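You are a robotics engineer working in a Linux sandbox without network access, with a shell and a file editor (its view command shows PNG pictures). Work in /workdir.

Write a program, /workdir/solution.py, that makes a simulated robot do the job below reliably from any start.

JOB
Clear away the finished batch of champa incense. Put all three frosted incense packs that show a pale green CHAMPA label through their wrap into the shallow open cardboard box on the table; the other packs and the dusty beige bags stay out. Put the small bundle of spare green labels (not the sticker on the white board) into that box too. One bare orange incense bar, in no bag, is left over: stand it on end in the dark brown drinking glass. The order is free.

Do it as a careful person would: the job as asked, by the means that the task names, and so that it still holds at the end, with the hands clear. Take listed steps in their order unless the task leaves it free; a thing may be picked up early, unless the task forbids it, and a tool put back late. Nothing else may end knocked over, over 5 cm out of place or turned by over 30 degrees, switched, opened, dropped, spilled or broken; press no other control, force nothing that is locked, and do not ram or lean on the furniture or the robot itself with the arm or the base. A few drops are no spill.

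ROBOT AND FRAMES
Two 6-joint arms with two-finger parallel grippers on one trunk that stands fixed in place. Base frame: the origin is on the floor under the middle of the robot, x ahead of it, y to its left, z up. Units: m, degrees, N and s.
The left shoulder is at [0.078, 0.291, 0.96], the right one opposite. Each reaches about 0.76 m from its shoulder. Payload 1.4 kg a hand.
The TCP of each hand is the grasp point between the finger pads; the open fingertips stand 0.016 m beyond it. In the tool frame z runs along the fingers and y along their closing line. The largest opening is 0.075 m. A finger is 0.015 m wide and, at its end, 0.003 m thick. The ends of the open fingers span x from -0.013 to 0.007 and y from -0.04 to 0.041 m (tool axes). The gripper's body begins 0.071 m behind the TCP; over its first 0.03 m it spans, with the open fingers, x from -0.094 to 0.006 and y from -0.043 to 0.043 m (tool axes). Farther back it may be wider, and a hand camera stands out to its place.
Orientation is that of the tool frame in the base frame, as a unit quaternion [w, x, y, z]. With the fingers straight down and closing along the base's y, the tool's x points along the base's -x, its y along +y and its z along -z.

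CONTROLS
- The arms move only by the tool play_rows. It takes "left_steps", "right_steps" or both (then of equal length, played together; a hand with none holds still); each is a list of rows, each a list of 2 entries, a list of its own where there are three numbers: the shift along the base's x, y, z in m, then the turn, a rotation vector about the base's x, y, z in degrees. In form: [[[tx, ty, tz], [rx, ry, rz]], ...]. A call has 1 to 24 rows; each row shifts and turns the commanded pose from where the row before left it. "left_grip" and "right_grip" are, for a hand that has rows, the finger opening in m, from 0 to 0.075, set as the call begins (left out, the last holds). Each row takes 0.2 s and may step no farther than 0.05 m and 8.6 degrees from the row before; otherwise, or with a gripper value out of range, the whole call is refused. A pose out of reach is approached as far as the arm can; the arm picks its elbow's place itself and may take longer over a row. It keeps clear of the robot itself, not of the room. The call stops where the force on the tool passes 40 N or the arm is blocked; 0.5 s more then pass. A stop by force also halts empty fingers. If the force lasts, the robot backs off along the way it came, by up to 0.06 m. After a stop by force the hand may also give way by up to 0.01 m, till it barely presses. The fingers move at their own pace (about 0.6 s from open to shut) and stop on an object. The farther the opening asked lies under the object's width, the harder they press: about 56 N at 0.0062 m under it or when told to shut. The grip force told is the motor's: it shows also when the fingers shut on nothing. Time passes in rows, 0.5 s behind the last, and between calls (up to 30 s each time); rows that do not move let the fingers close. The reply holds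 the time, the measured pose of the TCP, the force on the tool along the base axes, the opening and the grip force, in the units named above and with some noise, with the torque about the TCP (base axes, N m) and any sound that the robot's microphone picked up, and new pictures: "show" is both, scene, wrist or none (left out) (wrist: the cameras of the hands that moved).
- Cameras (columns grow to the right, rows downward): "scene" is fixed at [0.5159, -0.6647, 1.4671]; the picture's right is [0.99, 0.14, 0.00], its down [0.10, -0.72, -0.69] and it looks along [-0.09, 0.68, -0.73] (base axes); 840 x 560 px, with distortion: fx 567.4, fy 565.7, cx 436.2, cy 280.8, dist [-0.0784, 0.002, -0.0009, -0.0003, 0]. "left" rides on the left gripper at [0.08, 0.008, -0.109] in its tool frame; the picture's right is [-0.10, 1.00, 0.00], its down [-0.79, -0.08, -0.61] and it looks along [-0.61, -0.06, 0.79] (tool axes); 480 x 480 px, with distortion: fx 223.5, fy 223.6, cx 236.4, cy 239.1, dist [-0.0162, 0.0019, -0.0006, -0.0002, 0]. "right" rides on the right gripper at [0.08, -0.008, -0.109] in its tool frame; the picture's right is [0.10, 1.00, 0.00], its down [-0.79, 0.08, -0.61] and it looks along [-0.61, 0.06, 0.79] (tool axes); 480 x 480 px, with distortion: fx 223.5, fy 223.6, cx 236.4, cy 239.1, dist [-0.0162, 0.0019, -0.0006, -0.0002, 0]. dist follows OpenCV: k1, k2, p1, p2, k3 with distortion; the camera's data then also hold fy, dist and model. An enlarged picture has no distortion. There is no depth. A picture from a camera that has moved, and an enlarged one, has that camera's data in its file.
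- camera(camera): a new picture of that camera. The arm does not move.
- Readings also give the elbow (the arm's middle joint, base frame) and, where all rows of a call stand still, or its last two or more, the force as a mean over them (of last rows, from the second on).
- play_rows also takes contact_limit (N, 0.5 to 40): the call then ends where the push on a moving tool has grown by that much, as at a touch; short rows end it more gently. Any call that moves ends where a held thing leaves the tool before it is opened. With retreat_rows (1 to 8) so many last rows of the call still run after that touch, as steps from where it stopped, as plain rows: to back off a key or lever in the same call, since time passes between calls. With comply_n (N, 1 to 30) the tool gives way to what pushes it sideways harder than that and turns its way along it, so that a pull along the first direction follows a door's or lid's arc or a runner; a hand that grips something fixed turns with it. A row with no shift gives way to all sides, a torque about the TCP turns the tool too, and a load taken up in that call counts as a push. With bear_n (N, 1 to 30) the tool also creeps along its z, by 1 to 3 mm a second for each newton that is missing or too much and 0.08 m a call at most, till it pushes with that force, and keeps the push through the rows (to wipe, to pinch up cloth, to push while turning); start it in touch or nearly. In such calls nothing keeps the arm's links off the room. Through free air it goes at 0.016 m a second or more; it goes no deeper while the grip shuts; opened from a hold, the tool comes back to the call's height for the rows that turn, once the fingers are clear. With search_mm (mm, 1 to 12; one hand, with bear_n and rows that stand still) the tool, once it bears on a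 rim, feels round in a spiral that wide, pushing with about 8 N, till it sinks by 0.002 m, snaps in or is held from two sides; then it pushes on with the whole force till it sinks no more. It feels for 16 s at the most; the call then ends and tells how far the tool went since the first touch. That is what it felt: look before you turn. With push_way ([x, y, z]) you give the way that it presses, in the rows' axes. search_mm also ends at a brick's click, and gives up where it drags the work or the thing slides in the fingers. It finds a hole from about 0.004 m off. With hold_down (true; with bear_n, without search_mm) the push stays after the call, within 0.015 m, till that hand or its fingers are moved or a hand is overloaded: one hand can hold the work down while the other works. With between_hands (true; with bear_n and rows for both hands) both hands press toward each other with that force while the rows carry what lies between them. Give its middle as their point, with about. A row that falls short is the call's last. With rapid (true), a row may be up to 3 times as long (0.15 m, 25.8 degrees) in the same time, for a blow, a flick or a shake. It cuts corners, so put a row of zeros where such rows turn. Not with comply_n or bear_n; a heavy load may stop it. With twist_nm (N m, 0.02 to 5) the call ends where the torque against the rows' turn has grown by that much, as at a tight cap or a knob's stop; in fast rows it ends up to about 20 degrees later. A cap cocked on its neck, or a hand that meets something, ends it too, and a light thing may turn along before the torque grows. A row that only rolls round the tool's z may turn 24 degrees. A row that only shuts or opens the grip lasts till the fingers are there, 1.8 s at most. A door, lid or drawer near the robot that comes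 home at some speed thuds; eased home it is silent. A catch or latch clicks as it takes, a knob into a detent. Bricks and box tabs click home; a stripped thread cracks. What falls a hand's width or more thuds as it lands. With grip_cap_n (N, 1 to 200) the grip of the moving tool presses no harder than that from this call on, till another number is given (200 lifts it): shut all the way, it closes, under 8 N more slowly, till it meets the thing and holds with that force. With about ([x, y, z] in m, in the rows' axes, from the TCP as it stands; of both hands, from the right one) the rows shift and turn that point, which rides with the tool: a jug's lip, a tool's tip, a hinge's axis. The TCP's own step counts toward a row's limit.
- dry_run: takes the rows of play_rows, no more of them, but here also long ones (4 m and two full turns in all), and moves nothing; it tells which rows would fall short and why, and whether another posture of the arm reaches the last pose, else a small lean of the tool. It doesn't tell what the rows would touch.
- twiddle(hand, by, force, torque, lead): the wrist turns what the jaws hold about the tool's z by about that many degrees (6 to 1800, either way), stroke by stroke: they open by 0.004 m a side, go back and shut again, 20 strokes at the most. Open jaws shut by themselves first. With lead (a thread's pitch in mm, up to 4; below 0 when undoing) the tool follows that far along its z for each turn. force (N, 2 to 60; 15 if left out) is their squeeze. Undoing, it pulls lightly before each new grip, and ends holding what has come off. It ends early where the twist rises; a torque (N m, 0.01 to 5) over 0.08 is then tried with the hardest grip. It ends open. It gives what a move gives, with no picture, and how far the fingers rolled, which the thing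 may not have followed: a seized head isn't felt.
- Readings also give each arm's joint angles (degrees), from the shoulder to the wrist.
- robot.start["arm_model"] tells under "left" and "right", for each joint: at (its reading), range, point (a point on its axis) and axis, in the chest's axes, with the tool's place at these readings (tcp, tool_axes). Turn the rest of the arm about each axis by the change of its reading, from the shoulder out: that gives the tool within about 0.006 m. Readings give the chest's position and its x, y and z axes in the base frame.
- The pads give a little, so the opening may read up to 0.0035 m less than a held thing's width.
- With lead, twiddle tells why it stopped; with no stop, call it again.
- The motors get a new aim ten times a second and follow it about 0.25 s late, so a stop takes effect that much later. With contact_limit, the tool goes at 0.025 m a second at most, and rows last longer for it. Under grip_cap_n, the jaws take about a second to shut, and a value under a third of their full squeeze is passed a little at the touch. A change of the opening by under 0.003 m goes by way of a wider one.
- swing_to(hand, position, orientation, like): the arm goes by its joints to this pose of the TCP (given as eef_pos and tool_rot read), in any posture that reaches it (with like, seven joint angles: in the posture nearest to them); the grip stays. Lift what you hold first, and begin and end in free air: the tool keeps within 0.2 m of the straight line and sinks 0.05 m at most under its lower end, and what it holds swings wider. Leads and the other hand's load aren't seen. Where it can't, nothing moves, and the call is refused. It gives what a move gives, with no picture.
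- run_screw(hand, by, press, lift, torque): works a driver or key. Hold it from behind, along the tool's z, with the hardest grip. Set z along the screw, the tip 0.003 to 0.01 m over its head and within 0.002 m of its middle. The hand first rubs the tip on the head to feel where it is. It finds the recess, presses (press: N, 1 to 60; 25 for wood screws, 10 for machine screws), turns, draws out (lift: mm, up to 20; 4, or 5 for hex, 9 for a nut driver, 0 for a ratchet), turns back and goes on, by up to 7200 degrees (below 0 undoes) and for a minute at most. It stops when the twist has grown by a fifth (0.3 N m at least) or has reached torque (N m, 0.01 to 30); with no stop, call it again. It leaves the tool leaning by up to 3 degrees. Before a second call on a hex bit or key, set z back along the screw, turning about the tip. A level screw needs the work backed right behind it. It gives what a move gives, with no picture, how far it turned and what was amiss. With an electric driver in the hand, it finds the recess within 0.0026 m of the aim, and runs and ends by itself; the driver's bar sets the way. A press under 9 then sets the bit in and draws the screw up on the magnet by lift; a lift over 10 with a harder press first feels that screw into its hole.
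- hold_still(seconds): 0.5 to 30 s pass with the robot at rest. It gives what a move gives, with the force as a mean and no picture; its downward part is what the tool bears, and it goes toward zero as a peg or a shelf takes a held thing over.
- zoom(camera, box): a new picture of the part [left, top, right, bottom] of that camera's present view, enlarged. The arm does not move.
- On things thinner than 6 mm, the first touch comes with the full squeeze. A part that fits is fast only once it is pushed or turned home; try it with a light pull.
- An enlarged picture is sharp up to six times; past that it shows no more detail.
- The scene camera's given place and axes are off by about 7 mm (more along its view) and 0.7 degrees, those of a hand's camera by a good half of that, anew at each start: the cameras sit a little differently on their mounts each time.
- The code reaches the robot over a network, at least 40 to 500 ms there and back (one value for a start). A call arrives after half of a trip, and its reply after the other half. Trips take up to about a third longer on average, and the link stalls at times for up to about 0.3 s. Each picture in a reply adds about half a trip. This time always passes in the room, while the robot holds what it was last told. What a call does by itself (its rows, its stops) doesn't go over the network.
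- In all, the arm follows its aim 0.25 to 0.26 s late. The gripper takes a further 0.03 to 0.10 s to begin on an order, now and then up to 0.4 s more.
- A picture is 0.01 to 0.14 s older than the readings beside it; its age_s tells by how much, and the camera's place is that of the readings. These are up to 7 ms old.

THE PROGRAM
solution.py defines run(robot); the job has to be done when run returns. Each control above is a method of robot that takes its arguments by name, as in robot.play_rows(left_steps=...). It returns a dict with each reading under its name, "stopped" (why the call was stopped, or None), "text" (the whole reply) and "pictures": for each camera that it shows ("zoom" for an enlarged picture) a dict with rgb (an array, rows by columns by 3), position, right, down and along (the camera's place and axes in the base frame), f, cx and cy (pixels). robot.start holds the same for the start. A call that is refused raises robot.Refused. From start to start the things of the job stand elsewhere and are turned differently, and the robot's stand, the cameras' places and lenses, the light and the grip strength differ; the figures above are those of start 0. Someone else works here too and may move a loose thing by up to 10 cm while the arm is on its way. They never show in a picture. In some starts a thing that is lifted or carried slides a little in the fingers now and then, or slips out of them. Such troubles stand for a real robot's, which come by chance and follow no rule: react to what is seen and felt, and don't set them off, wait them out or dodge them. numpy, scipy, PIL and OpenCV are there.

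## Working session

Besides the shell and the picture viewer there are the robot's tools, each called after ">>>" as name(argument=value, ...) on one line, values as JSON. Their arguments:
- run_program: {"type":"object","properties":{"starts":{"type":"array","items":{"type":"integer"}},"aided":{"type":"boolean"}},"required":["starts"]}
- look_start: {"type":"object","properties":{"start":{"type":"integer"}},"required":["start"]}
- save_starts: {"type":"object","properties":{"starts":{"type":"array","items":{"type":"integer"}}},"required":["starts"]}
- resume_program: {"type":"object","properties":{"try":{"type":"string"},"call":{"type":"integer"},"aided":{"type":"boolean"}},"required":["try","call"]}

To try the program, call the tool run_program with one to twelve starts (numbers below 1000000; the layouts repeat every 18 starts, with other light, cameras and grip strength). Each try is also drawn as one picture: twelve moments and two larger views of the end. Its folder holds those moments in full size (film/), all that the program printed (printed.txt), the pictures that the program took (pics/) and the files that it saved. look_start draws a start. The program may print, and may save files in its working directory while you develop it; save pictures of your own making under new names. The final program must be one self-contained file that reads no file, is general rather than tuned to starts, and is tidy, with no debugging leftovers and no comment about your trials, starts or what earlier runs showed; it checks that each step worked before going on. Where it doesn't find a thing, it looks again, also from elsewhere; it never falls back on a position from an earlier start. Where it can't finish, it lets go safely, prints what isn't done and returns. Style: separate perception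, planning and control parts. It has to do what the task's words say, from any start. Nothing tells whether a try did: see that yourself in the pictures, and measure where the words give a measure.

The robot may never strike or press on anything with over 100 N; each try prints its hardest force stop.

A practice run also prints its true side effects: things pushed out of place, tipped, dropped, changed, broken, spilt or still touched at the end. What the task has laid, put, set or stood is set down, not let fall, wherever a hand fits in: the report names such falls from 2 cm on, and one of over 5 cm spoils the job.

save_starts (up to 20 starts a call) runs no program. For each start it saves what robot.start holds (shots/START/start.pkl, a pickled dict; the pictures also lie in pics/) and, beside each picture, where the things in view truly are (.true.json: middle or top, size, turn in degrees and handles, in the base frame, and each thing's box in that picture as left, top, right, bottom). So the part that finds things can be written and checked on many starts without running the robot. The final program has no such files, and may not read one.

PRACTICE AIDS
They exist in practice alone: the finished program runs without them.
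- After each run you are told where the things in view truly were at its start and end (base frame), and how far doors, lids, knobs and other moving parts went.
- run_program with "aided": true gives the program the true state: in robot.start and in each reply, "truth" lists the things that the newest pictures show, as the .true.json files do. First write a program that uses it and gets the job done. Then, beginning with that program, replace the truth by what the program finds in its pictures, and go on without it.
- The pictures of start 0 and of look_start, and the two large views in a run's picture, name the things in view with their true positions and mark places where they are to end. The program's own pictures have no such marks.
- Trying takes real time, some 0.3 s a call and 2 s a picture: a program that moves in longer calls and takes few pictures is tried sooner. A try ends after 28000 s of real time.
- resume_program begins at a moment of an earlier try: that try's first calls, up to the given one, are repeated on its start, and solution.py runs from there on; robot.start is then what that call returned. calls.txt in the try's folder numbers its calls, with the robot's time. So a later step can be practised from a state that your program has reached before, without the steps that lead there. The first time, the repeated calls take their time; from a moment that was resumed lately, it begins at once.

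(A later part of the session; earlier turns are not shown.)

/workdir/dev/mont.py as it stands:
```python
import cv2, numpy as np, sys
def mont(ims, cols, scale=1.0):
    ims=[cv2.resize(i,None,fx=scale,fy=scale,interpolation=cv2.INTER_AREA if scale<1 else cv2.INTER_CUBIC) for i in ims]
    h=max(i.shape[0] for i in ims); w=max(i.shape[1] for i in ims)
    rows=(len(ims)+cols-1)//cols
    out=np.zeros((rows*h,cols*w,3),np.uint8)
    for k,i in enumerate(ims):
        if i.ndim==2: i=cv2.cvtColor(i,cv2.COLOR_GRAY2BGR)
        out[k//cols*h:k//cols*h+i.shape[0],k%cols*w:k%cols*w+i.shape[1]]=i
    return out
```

View /workdir/pics/m0.png

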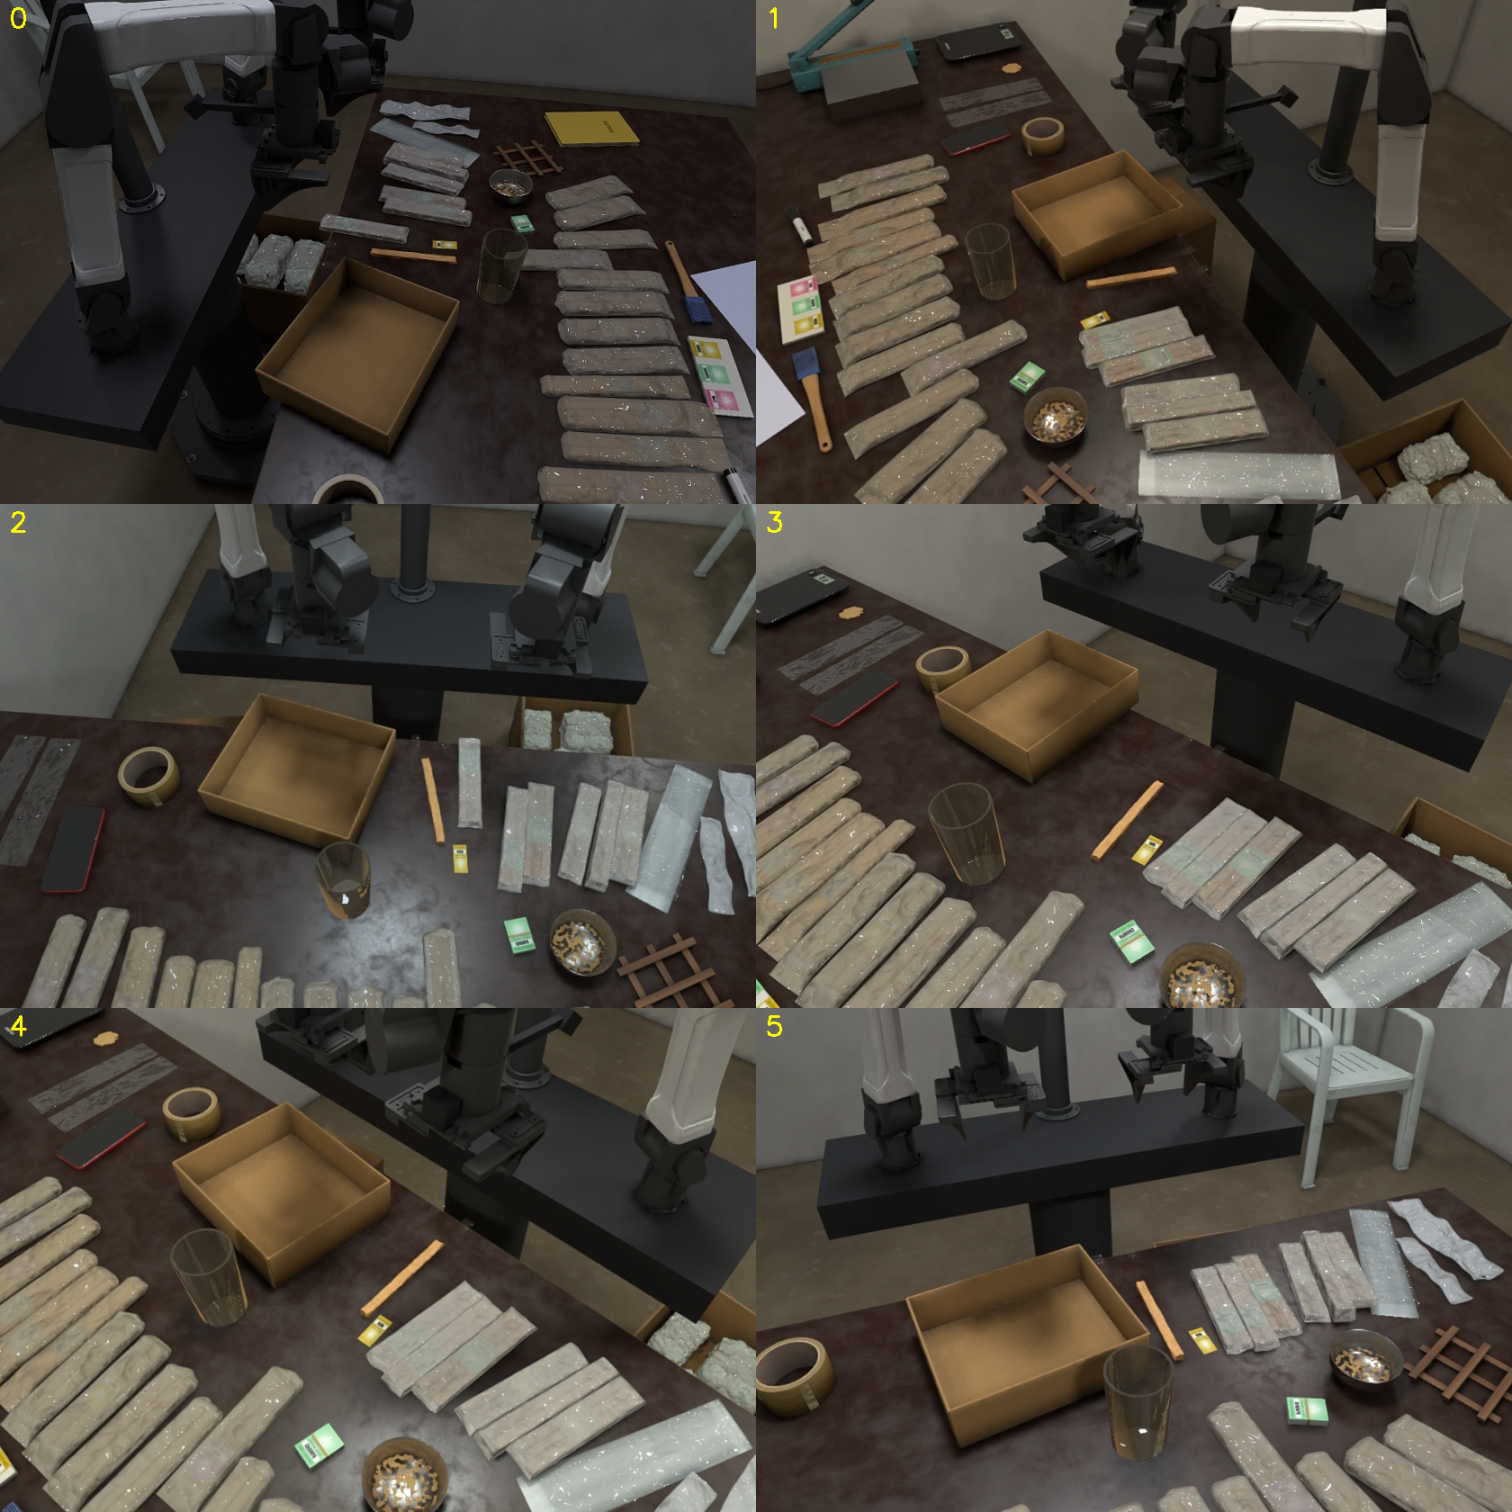

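View /workdir/pics/m1.png

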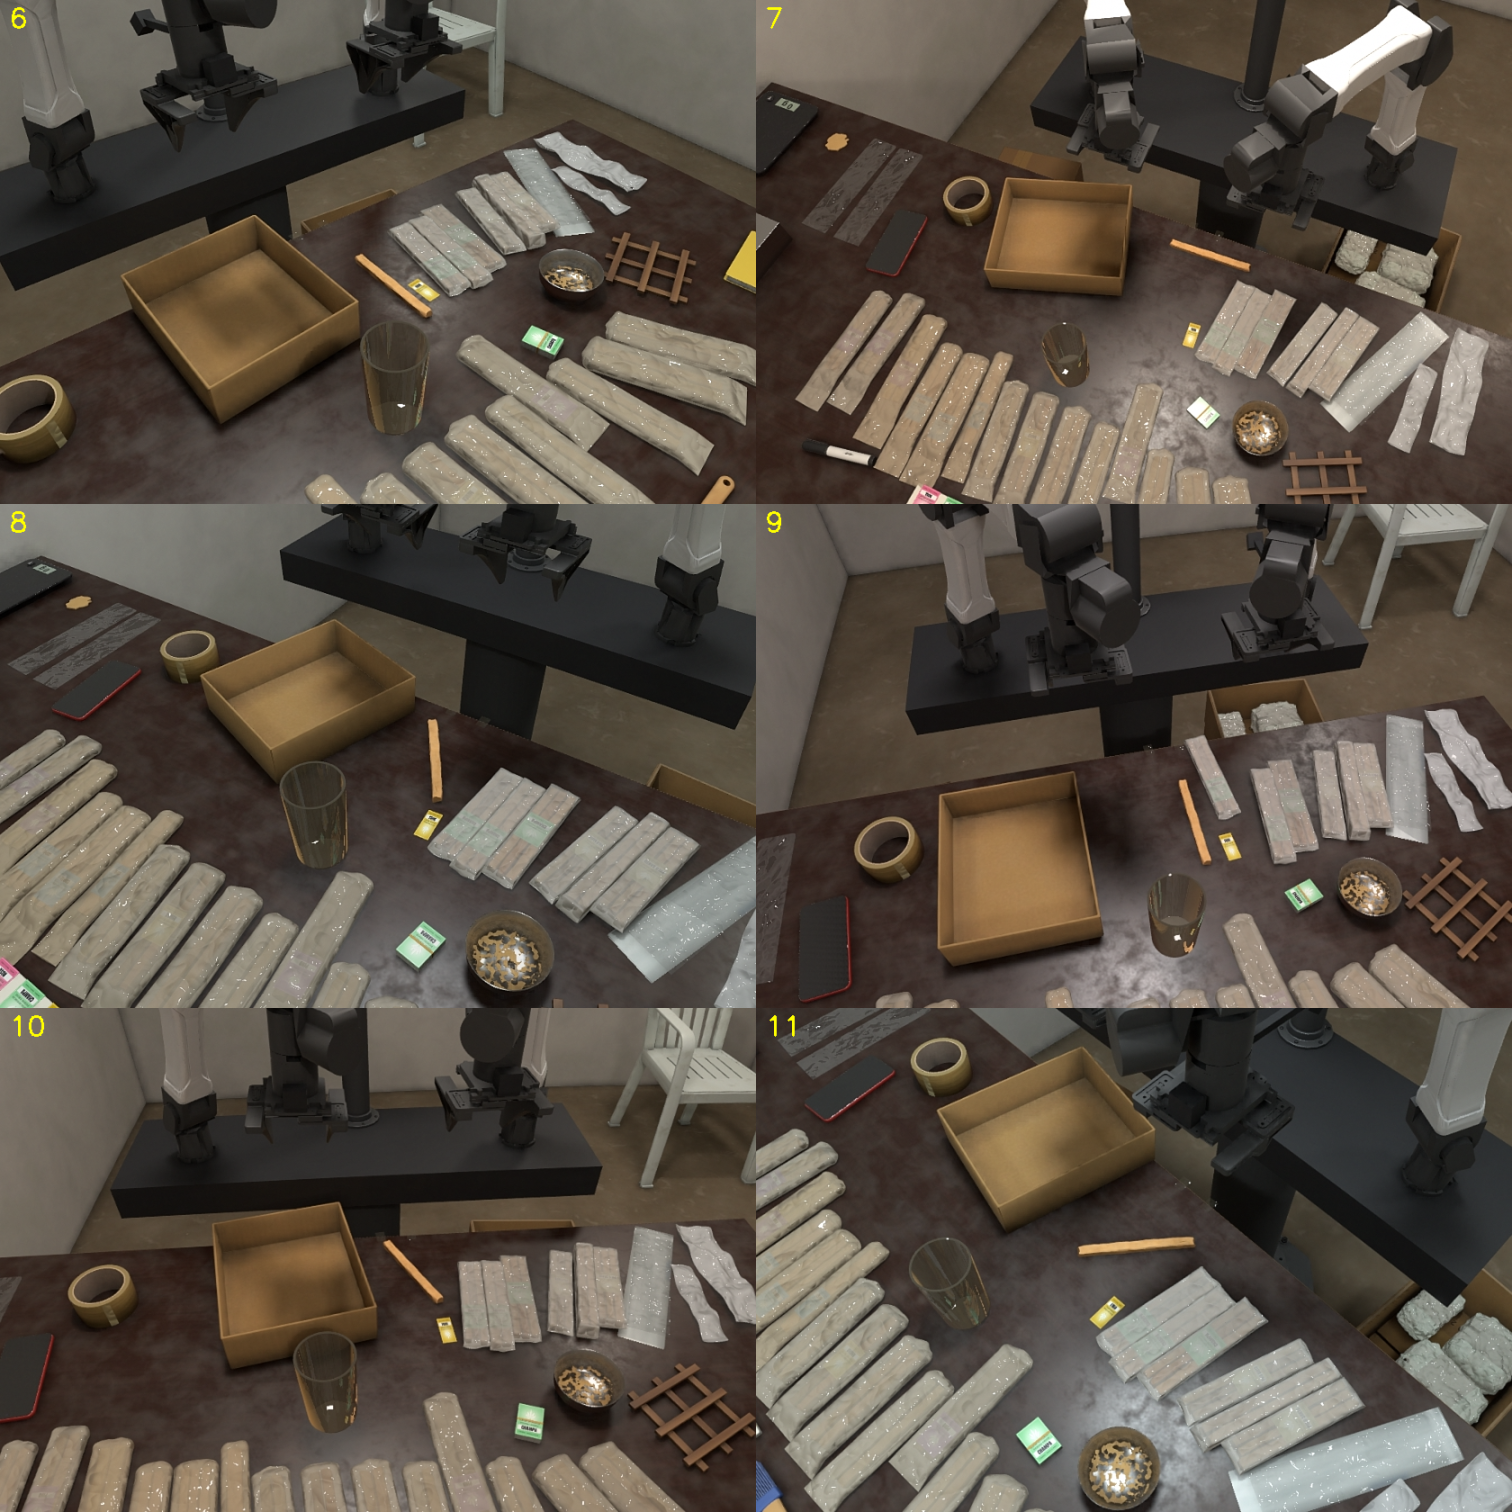

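View /workdir/pics/m2.png

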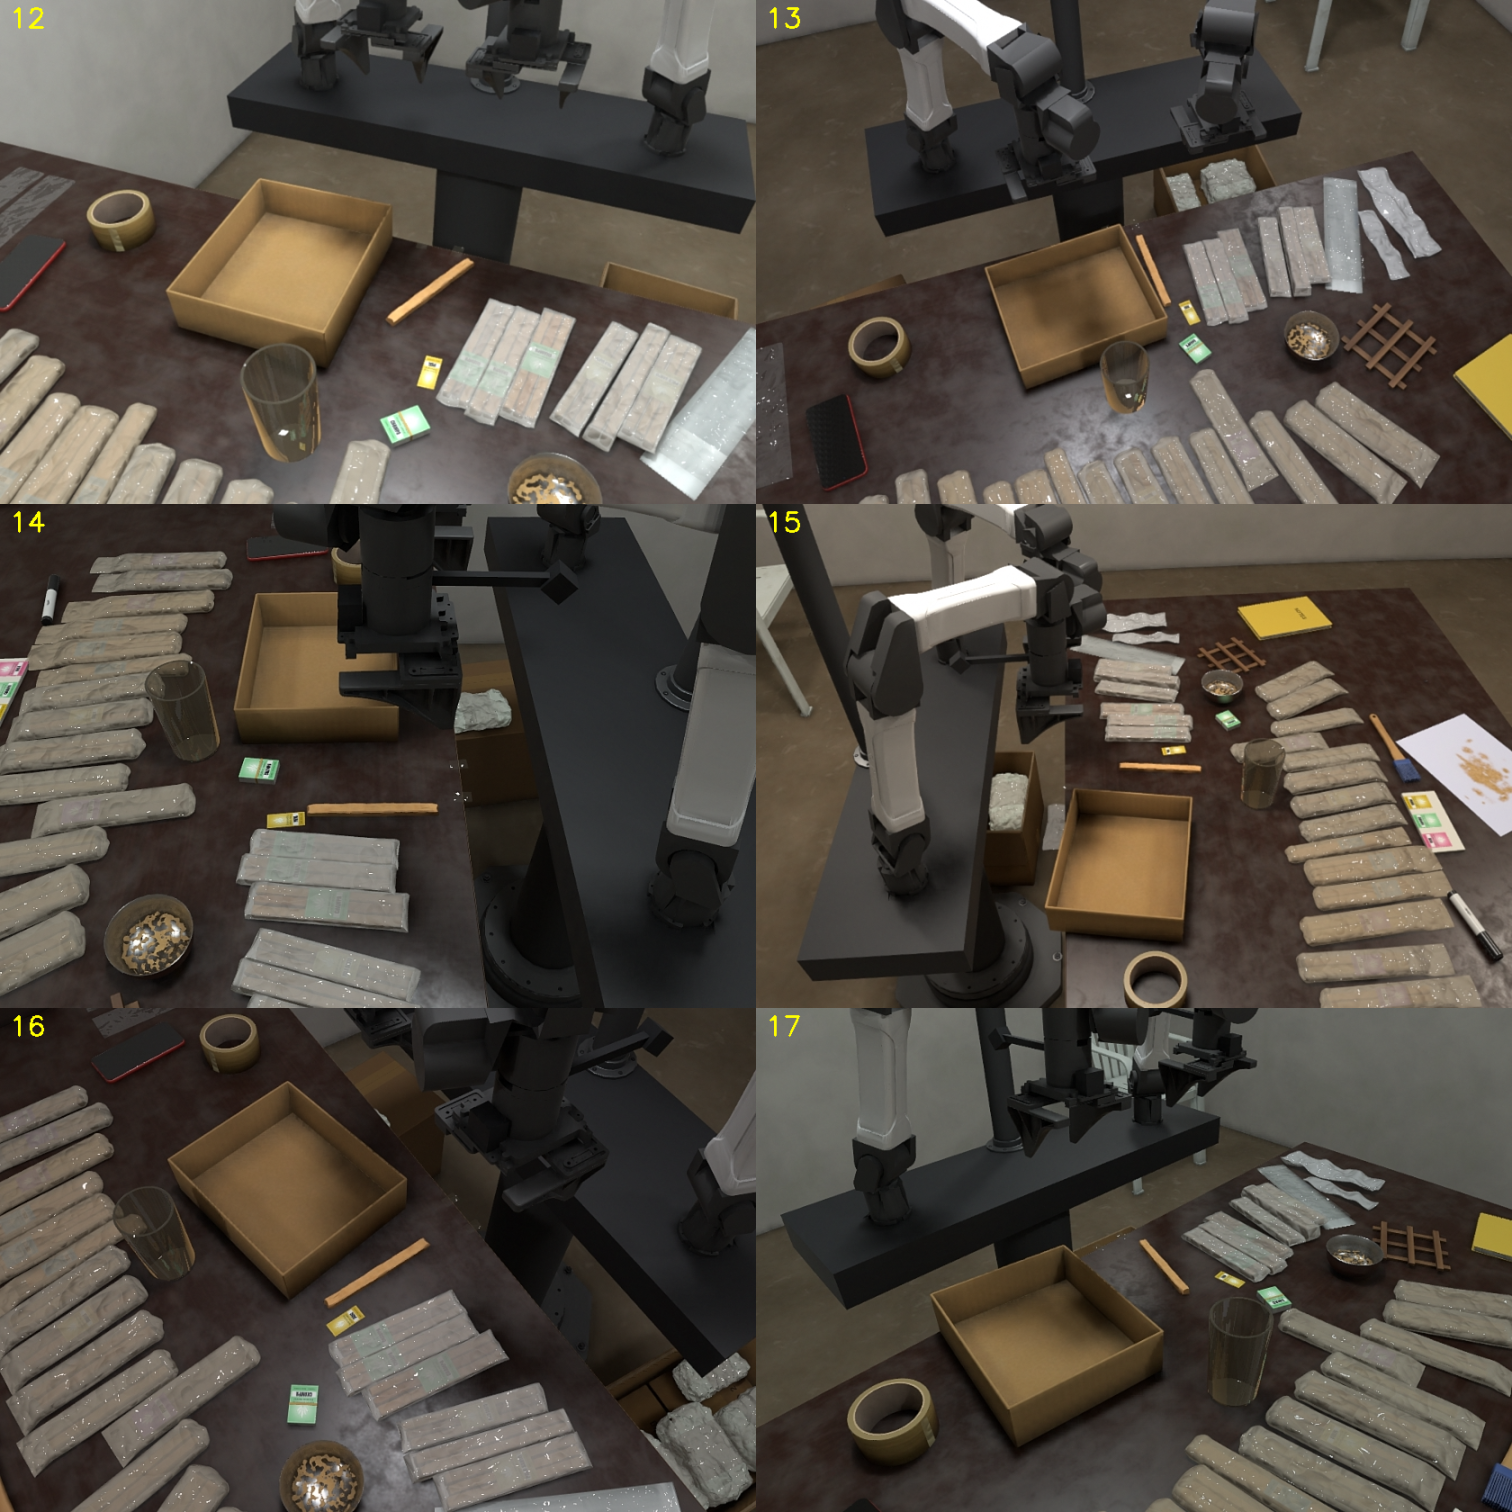

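```bash
cd /workdir; cat > dev/tr.py <<'E'
import json,pickle,numpy as np
def truth(s):
    th={}
    for c in ('scene','left','right'):
        for t in json.load(open(f'/workdir/shots/{s}/pics/000_{c}.true.json'))['things']:
            k=(t['name'],tuple(t.get('centre',t.get('top'))))
            th.setdefault(k,t)
    return list(th.values())
def start(s): return pickle.load(open(f'/workdir/shots/{s}/start.pkl','rb'))
E
python3 -c "
import sys; sys.path.insert(0,'dev')
from tr import *
for s in range(18):
    T=truth(s); d=start(s)
    def g(n): return [(t['centre'][0],t['centre'][1],t['yaw']) for t in T if t['name']==n]
    p=sorted(g('incense pack'),key=lambda a:a[1])
    print(s,'bar',g('incense bar'),'bun',g('bundle of champa labels'),'box',g('open order box'),'gl',g('dark brown glass tumbler'),'p',p[:2], 'z',[t['foot_top_z'] for t in T if t['name']=='incense bar'],d['chest position'],d['left_eef_pos'],d['right_eef_pos'])
print(set(t['name'] for s in range(18) for t in truth(s)))
"

```

```text
0 bar [(0.47, 0.02, -90.0)] bun [(0.686, 0.141, 19.0)] box [(0.414, -0.216, -19.0)] gl [(0.627, -0.043, -157.0)] p [(0.362, 0.083, 84.0), (0.486, 0.152, -97.0)] z [[0.75, 0.761]] [-0.0002, 0.0, 0.96] [0.2994, 0.1495, 1.0114] [0.2576, -0.0919, 1.0106]
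1 bar [(0.382, 0.004, 78.0)] bun [(0.624, 0.135, 121.0)] box [(0.38, -0.164, 97.0)] gl [(0.61, -0.081, 108.0)] p [(0.428, 0.115, -96.0), (0.436, 0.152, -97.0)] z [[0.75, 0.761]] [0.0, -0.0002, 0.9601] [0.2573, 0.0874, 1.012] [0.2569, -0.094, 1.0114]
2 bar [(0.376, 0.066, 102.0)] bun [(0.598, 0.204, 106.0)] box [(0.357, -0.158, 166.0)] gl [(0.562, -0.054, 102.0)] p [(0.333, 0.128, 91.0), (0.436, 0.201, -97.0)] z [[0.75, 0.761]] [0.0, 0.0, 0.96] [0.2788, 0.1824, 1.0108] [0.2517, -0.1024, 1.0121]
3 bar [(0.503, 0.063, -85.0)] bun [(0.655, 0.187, -20.0)] box [(0.402, -0.206, 89.0)] gl [] p [(0.478, 0.165, -96.0), (0.486, 0.201, -97.0)] z [[0.75, 0.761]] [-0.0, 0.0, 0.9598] [0.2948, 0.1575, 1.0113] [0.3039, -0.1355, 1.0119]
4 bar [(0.34, 0.086, 92.0)] bun [(0.592, 0.182, 80.0)] box [(0.356, -0.154, 175.0)] gl [(0.546, -0.064, 3.0)] p [(0.378, 0.165, -96.0), (0.386, 0.201, -97.0)] z [[0.75, 0.761]] [-0.0, -0.0001, 0.9598] [0.291, 0.1604, 1.0115] [0.2626, -0.0764, 1.0115]
5 bar [(0.47, 0.02, -90.0)] bun [(0.691, 0.136, -24.0)] box [(0.47, -0.169, 9.0)] gl [(0.656, -0.073, -81.0)] p [(0.478, 0.115, -96.0), (0.486, 0.151, -97.0)] z [[0.75, 0.761]] [-0.0, -0.0001, 0.96] [0.255, 0.0947, 1.0119] [0.2962, -0.1523, 1.0115]
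6 bar [(0.444, 0.031, -88.0)] bun [(0.663, 0.123, 109.0)] box [(0.378, -0.183, 94.0)] gl [(0.629, -0.105, -87.0)] p [(0.428, 0.115, -96.0), (0.436, 0.151, -97.0)] z [[0.75, 0.761]] [0.0, -0.0001, 0.9599] [0.3061, 0.1294, 1.0116] [0.2984, -0.1565, 1.0144]
7 bar [(0.304, 0.036, 2.0)] bun [(0.613, 0.139, 158.0)] box [(0.392, -0.246, 19.0)] gl [(0.631, -0.11, 118.0)] p [(0.428, 0.115, -96.0), (0.436, 0.151, -97.0)] z [[0.75, 0.761]] [-0.0001, 0.0001, 0.9599] [0.3042, 0.1365, 1.0117] [0.3015, -0.1431, 1.0117]
8 bar [(0.417, 0.062, 122.0)] bun [(0.691, 0.198, -100.0)] box [(0.421, -0.167, -109.0)] gl [(0.638, 0.019, -179.0)] p [(0.478, 0.165, -96.0), (0.486, 0.202, -97.0)] z [[0.75, 0.761]] [0.0001, -0.0, 0.9598] [0.3053, 0.1318, 1.0114] [0.2612, -0.0858, 1.0119]
9 bar [(0.42, 0.02, -90.0)] bun [(0.589, 0.148, 16.0)] box [(0.457, -0.269, -89.0)] gl [(0.607, -0.058, -11.0)] p [(0.335, 0.074, -85.0), (0.436, 0.151, -97.0)] z [[0.75, 0.761]] [0.0, -0.0, 0.9599] [0.3042, 0.1408, 1.0112] [0.3058, -0.132, 1.0114]
10 bar [(0.298, 0.075, -63.0)] bun [(0.602, 0.2, 70.0)] box [(0.33, -0.123, -79.0)] gl [(0.561, -0.059, -168.0)] p [(0.378, 0.165, -96.0), (0.386, 0.202, -97.0)] z [[0.75, 0.761]] [0.0001, -0.0, 0.9601] [0.2902, 0.1612, 1.0316] [0.2621, -0.0788, 1.0119]
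11 bar [(0.381, 0.067, -127.0)] bun [(0.657, 0.192, 178.0)] box [(0.356, -0.165, -100.0)] gl [(0.618, -0.021, -12.0)] p [(0.428, 0.165, -96.0), (0.436, 0.202, -97.0)] z [[0.75, 0.761]] [-0.0, 0.0001, 0.9599] [0.3004, 0.1424, 1.0118] [0.2595, -0.087, 1.0114]
12 bar [(0.396, 0.025, -115.0)] bun [(0.616, 0.063, 44.0)] box [(0.443, -0.171, -88.0)] gl [] p [(0.478, 0.115, -96.0), (0.486, 0.152, -97.0)] z [[0.75, 0.761]] [-0.0, 0.0, 0.9601] [0.2558, 0.0978, 1.0111] [0.2587, -0.0882, 1.0116]
13 bar [(0.371, 0.032, -90.0)] bun [(0.555, 0.046, -72.0)] box [(0.413, -0.128, 4.0)] gl [(0.597, -0.093, 38.0)] p [(0.428, 0.115, -96.0), (0.436, 0.151, -97.0)] z [[0.75, 0.761]] [0.0, -0.0, 0.9598] [0.2979, 0.148, 1.0119] [0.3044, -0.1346, 1.0114]
14 bar [(0.368, 0.106, -91.0)] bun [(0.52, 0.038, -98.0)] box [(0.44, -0.144, 180.0)] gl [(0.615, -0.016, -80.0)] p [(0.428, 0.165, -96.0), (0.436, 0.201, -97.0)] z [[0.75, 0.761]] [-0.0001, 0.0, 0.96] [0.298, 0.147, 1.0118] [0.2627, -0.0773, 1.0116]
15 bar [(0.495, 0.011, 82.0)] bun [(0.659, 0.144, 24.0)] box [(0.406, -0.238, -11.0)] gl [] p [(0.478, 0.115, -96.0), (0.486, 0.151, -97.0)] z [[0.75, 0.761]] [0.0, -0.0, 0.9601] [0.2605, 0.0834, 1.012] [0.2547, -0.1013, 1.0113]
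16 bar [(0.406, 0.079, 94.0)] bun [(0.582, 0.188, -35.0)] box [(0.445, -0.099, 11.0)] gl [(0.638, -0.094, 174.0)] p [(0.428, 0.165, -96.0), (0.436, 0.201, -97.0)] z [[0.75, 0.761]] [0.0001, 0.0, 0.96] [0.2757, 0.1885, 1.0325] [0.2663, -0.0635, 1.0116]
17 bar [(0.375, 0.012, -110.0)] bun [(0.566, 0.065, 66.0)] box [(0.395, -0.252, -99.0)] gl [(0.63, -0.128, -55.0)] p [(0.428, 0.115, -96.0), (0.436, 0.151, -97.0)] z [[0.75, 0.761]] [-0.0, -0.0001, 0.9601] [0.3046, 0.1341, 1.0116] [0.3043, -0.1397, 1.0112]
{'open order box', 'incense bar', 'small steel bowl', 'dark brown glass tumbler', 'order box', 'packing tape roll', 'incense pack', 'label slip', 'new cellophane bag', 'bundle of champa labels', 'tape strip', 'sealed bundle of cellophane bags', 'tumbler'}
```

>>> look_start(start=14)

```text
clock: 0.0
left_eef_pos: [0.298, 0.147, 1.0118]
left_tool_rot: [-0.001, 0.002, 1.0, -0.004]
left_force: [-0.7, 0.7, -0.1]
left_wrist_torque: [-0.03, -0.03, -0.03]
left_grip_width: 0.0752
left_grasp_force: 0.1
left_joint angles: [28.2, 11.0, 0.0, 85.3, 83.6, 89.5, 28.0]
left_elbow: [0.1219, 0.2678, 1.2183]
right_eef_pos: [0.2627, -0.0773, 1.0116]
right_tool_rot: [0.004, -0.002, 1.0, 0.0]
right_force: [-0.8, 0.1, 0.7]
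right_wrist_torque: [-0.01, -0.02, 0.0]
right_grip_width: 0.0751
right_grasp_force: 0.1
right_joint angles: [42.2, 13.4, 0.0, 82.3, 84.0, 90.2, 42.0]
right_elbow: [0.1184, -0.2442, 1.2167]
chest position: [-0.0001, 0.0, 0.96]
chest axes: [[1.0, -0.0002, 0.0], [0.0002, 1.0, 0.0], [0.0, 0.0, 1.0]]
pictures: runs/002_start14/pics/000_scene.png, runs/002_start14/pics/000_right.png, runs/002_start14/pics/000_left.png
```

View /workdir/runs/002_start14/pics/000_scene.png

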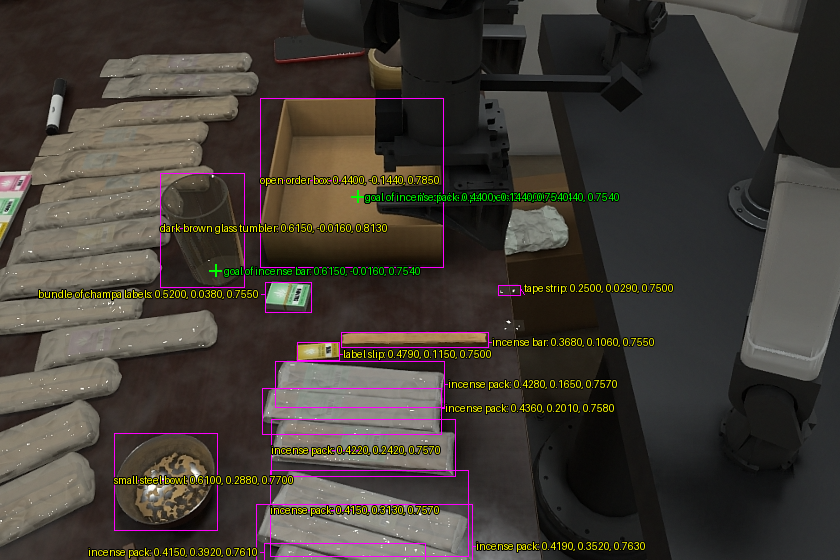

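```bash
cd /workdir; python3 -c "
import sys; sys.path.insert(0,'dev')
from mont import *
ims=[cv2.imread(f'shots/{s}/pics/000_{c}.png') for s in (14,12,7) for c in ('left','right')]
cv2.imwrite('pics/a.png',mont(ims,3,1.2))
"; ls runs runs/*
```

```text
runs:
002_start14

runs/002_start14:
pics
```

View /workdir/pics/a.png

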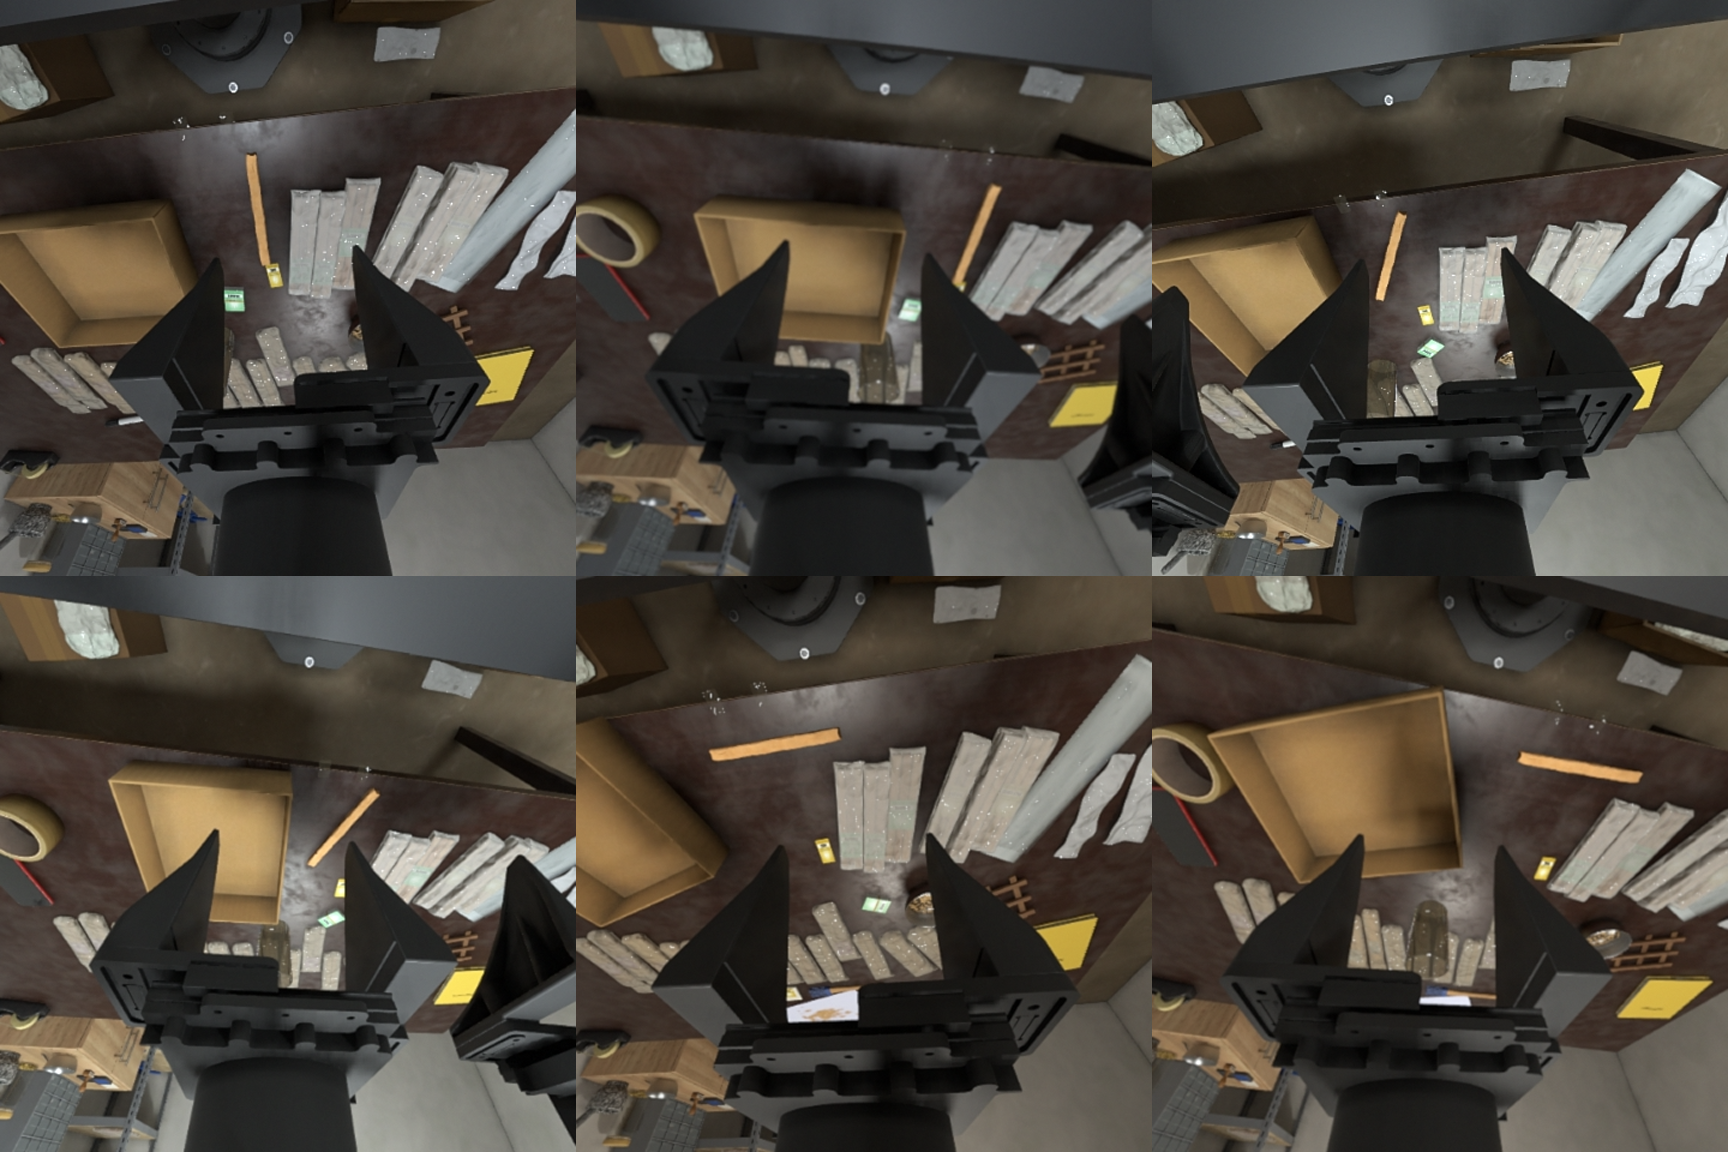

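```bash
cd /workdir; cat > dev/base.py <<'E'
import pickle, time
import numpy as np, cv2
from scipy.spatial.transform import Rotation as Rot
def quat_R(q): return Rot.from_quat([q[1],q[2],q[3],q[0]]).as_matrix()
DOWN=np.diag([-1.,1,-1])
def toolR(yaw=0,pitch=0,roll=0):
    return Rot.from_euler('ZYX',[yaw,-pitch,roll],degrees=True).as_matrix()@DOWN
class X:
    def __init__(s,robot):
        s.r=robot; s.last=robot.start; s.log=[('start',robot.start)]
        s.cmd={h:(np.array(robot.start[h+'_eef_pos']),quat_R(robot.start[h+'_tool_rot'])) for h in('left','right')}
    def rec(s,tag,rep):
        s.log.append((tag,rep))
        if 'left_eef_pos' in rep: s.last=rep
        return rep
    def pose(s,h): return np.array(s.last[h+'_eef_pos']),quat_R(s.last[h+'_tool_rot'])
    def go(s,h,p,R=None,step=0.03,tag='go',grip=None,pad=1,**kw):
        p0,R0=s.cmd[h]; p=np.array(p,float); R=R0 if R is None else R
        rv=Rot.from_matrix(R@R0.T).as_rotvec(degrees=True)
        n=int(min(24-pad,max(1,np.ceil(np.linalg.norm(p-p0)/step),np.ceil(np.linalg.norm(rv)/7))))
        rows=[[((p-p0)/n).tolist(),(rv/n).tolist()]]*n+[[[0,0,0],[0,0,0]]]*pad
        if grip is not None: kw[h+'_grip']=grip
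        rep=s.rec(tag,s.r.play_rows(**{h+'_steps':rows},**kw))
        s.cmd[h]=(p,R)
        pm,Rm=s.pose(h)
        print(tag,h,'t',rep['clock'],'cmd',p.round(4),'err',((pm-p)*1000).round(1),'rot',Rot.from_matrix(Rm@R.T).as_rotvec(degrees=True).round(1),'F',rep[h+'_force'],'w',rep[h+'_grip_width'],rep[h+'_grasp_force'],'q',rep[h+'_joint angles'],rep['stopped'])
        return rep
    def cam(s,c,tag='cam'): return s.rec(tag,s.r.camera(camera=c))
    def zoom(s,c,box,tag='zoom'): return s.rec(tag,s.r.zoom(camera=c,box=[int(b) for b in box]))
    def save(s): pickle.dump(s.log,open('log.pkl','wb'))
def proj(c,P):
    d=np.asarray(P)-c['position']; z=d@c['along']
    return np.stack([c['cx']+c['f']*(d@c['right'])/z,c['cy']+c['f']*(d@c['down'])/z],-1)
E
cat dev/base.py > solution.py; cat >> solution.py <<'E'
def run(robot):
    x=X(robot); sc=robot.start['pictures']['scene']
    t=time.time()
    u=proj(sc,[0.45,0.22,0.76]); r=x.zoom('scene',[u[0]-150,u[1]-100,u[0]+150,u[1]+100]); print(r['text'],{k:(v if k!='rgb' else v.shape) for k,v in r['pictures']['zoom'].items()}, list(r))
    r=x.go('left',x.cmd['left'][0]); print(r['text'])
    x.go('left',x.cmd['left'][0]);x.go('left',x.cmd['left'][0])
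    for k,(p,R) in enumerate([([0.45,0.2,0.95],toolR()),([0.5,0.2,0.9],toolR(0,10)),([0.45,0.2,0.85],toolR()),([0.45,0.15,0.85],toolR()),([0.40,0.15,0.85],toolR()),([0.45,0.17,0.81],toolR()),([0.45,0.15,0.85],toolR(90)),([0.45,0.15,0.85],toolR(-90)),([0.6,0.15,0.85],toolR(-15,40))]):
        x.go('left',p,R,show='wrist')
        if k in(2,6,7,8):
            u=proj(sc,np.array(p)+[0,0,0.06]); x.zoom('scene',[u[0]-150,u[1]-110,u[0]+150,u[1]+110])
        if k==2:
            r=x.zoom('left',[120,40,360,280]); print({k:(v if k!='rgb' else v.shape) for k,v in r['pictures']['zoom'].items()})
    x.go('left',[0.45,0.15,0.85],toolR(),grip=0.0,show='wrist')
    u=proj(sc,[0.45,0.15,0.91]); x.zoom('scene',[u[0]-150,u[1]-110,u[0]+150,u[1]+110])
    x.go('left',[0.45,0.15,0.85],toolR(),grip=0.04,show='wrist')
    r=robot.dry_run(left_steps=[[[0.1,-0.2,0],[0,0,0]],[[0.1,-0.1,0],[0,0,0]]]); print(r)
    print('wall',time.time()-t)
    x.save()
E
```

```text
(no output)
```

>>> run_program(starts=[14], aided=true)

```text
start 14: the program ran to its end; ended at 31 s after 22 calls; force stops 0; side effects: none; picture: runs/003_start14/film.png
truly, at the start (base frame, m): incense bar middle [0.368, 0.106, 0.755], turned -91.0 degrees; tumbler top [0.615, -0.016, 0.754], turned -80.0 degrees; incense pack middle [0.428, 0.165, 0.757], turned -96.0 degrees; order box top [0.44, -0.144, 0.754], turned 180.0 degrees; incense pack middle [0.436, 0.201, 0.758], turned -97.0 degrees; bundle of champa labels middle [0.52, 0.038, 0.755], turned -98.0 degrees; incense pack middle [0.422, 0.242, 0.757], turned -97.0 degrees; tape strip middle [0.25, 0.085, 0.75], turned -90.0 degrees; tape strip middle [0.25, 0.029, 0.75], turned -84.0 degrees; open order box middle [0.44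, -0.144, 0.785], turned 180.0 degrees; label slip middle [0.479, 0.115, 0.75]; incense pack middle [0.415, 0.313, 0.757], turned -107.0 degrees; incense pack middle [0.419, 0.352, 0.763], turned -106.0 degrees; incense pack middle [0.415, 0.392, 0.761], turned -106.0 degrees; dark brown glass tumbler middle [0.615, -0.016, 0.813], turned -80.0 degrees; small steel bowl middle [0.61, 0.288, 0.77], turned -90.0 degrees
truly, at the end (base frame, m): incense bar middle [0.368, 0.106, 0.755], turned -91.0 degrees; tumbler top [0.615, -0.016, 0.754], turned -80.0 degrees; incense pack middle [0.428, 0.165, 0.757], turned -96.0 degrees; order box top [0.44, -0.144, 0.754], turned 180.0 degrees; incense pack middle [0.436, 0.201, 0.758], turned -97.0 degrees; bundle of champa labels middle [0.52, 0.038, 0.755], turned -98.0 degrees; incense pack middle [0.422, 0.242, 0.757], turned -97.0 degrees; label slip middle [0.479, 0.115, 0.75]; incense pack middle [0.415, 0.313, 0.757], turned -107.0 degrees; incense pack middle [0.419, 0.352, 0.763], turned -106.0 degrees; small steel bowl middle [0.61, 0.288, 0.77], turned -90.0 degrees; tape strip middle [0.25, 0.085, 0.75], turned -90.0 degrees; dark brown glass tumbler middle [0.615, -0.016, 0.813], turned -80.0 degrees; incense pack middle [0.415, 0.392, 0.761], turned -106.0 degrees; tape strip middle [0.25, 0.029, 0.75], turned -84.0 degrees; pino incense bar middle [0.691, 0.105, 0.756], turned -82.0 degrees
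es the last pose from here)', 'left hand would fall short': 'row 1, 2 (row 1: joint 4 at its end (1 is at the shoulder); short by 0.142 m and 0.0 degrees; no clear posture reaches the last pose from here)', 'truth': [{'name': 'incense bar', 'centre': [0.368, 0.106, 0.755], 'size': [0.014, 0.17, 0.011], 'yaw': -91.0, 'tilt': 0, 'foot_top_z': [0.75, 0.761]}, {'name': 'tumbler', 'top': [0.615, -0.016, 0.754], 'size': [0.045, 0.045], 'yaw': -80.0}, {'name': 'incense pack', 'centre': [0.428, 0.165, 0.757], 'size': [0.036, 0.179, 0.013], 'yaw': -96.0, 'tilt': 0, 'foot_top_z': [0.75, 0.763]}, {'name': 'order box', 'top': [0.44, -0.144, 0.754], 'size': [0.206, 0.246], 'yaw': 180.0}, {'name': 'incense pack', 'centre': [0.436, 0.201, 0.758], 'size': [0.034, 0.186, 0.016], 'yaw': -97.0, 'tilt': 0, 'foot_top_z': [0.75, 0.766]}, {'name': 'bundle of champa labels', 'centre': [0.52, 0.038, 0.755], 'size': [0.034, 0.048, 0.011], 'yaw': -98.0, 'tilt': 0, 'foot_top_z': [0.75, 0.761]}, {'name': 'incense pack', 'centre': [0.422, 0.242, 0.757], 'size': [0.042, 0.184, 0.013], 'yaw': -97.0, 'tilt': 0, 'foot_top_z': [0.75, 0.763]}, {'name': 'label slip', 'centre': [0.479, 0.115, 0.75], 'corners': [[0.504, 0.107, 0.75], [0.502, 0.128, 0.75], [0.455, 0.124, 0.75], [0.456, 0.103, 0.75]], 'top_z': 0.75}, {'name': 'incense pack', 'centre': [0.415, 0.313, 0.757], 'size': [0.036, 0.184, 0.013], 'yaw': -107.0, 'tilt': 0, 'foot_top_z': [0.75, 0.763]}, {'name': 'incense pack', 'centre': [0.419, 0.352, 0.763], 'size': [0.029, 0.202, 0.025], 'yaw': -106.0, 'tilt': 0, 'foot_top_z': [0.75, 0.775]}, {'name': 'small steel bowl', 'centre': [0.61, 0.288, 0.77], 'size': [0.095, 0.093, 0.041], 'yaw': -90.0, 'tilt': 0, 'foot_top_z': [0.75, 0.791]}, {'name': 'tape strip', 'centre': [0.25, 0.085, 0.75], 'size': [0.016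, 0.024, 0.0], 'yaw': -90.0, 'tilt': 0, 'foot_top_z': [0.75, 0.751]}, {'name': 'dark brown glass tumbler', 'centre': [0.615, -0.016, 0.813], 'size': [0.076, 0.074, 0.125], 'yaw': -80.0, 'tilt': 0, 'foot_top_z': [0.75, 0.875]}, {'name': 'incense pack', 'centre': [0.415, 0.392, 0.761], 'size': [0.042, 0.182, 0.016], 'yaw': -106.0, 'tilt': 4, 'foot_top_z': [0.75, 0.772]}, {'name': 'tape strip', 'centre': [0.25, 0.029, 0.75], 'size': [0.016, 0.024, 0.0], 'yaw': -84.0, 'tilt': 0, 'foot_top_z': [0.75, 0.751]}, {'name': 'pino incense bar', 'centre': [0.691, 0.105, 0.756], 'size': [0.015, 0.165, 0.012], 'yaw': -82.0, 'tilt': 1, 'foot_top_z': [0.75, 0.762]}], 'pictures': {}}
wall 317.1353032588959
```

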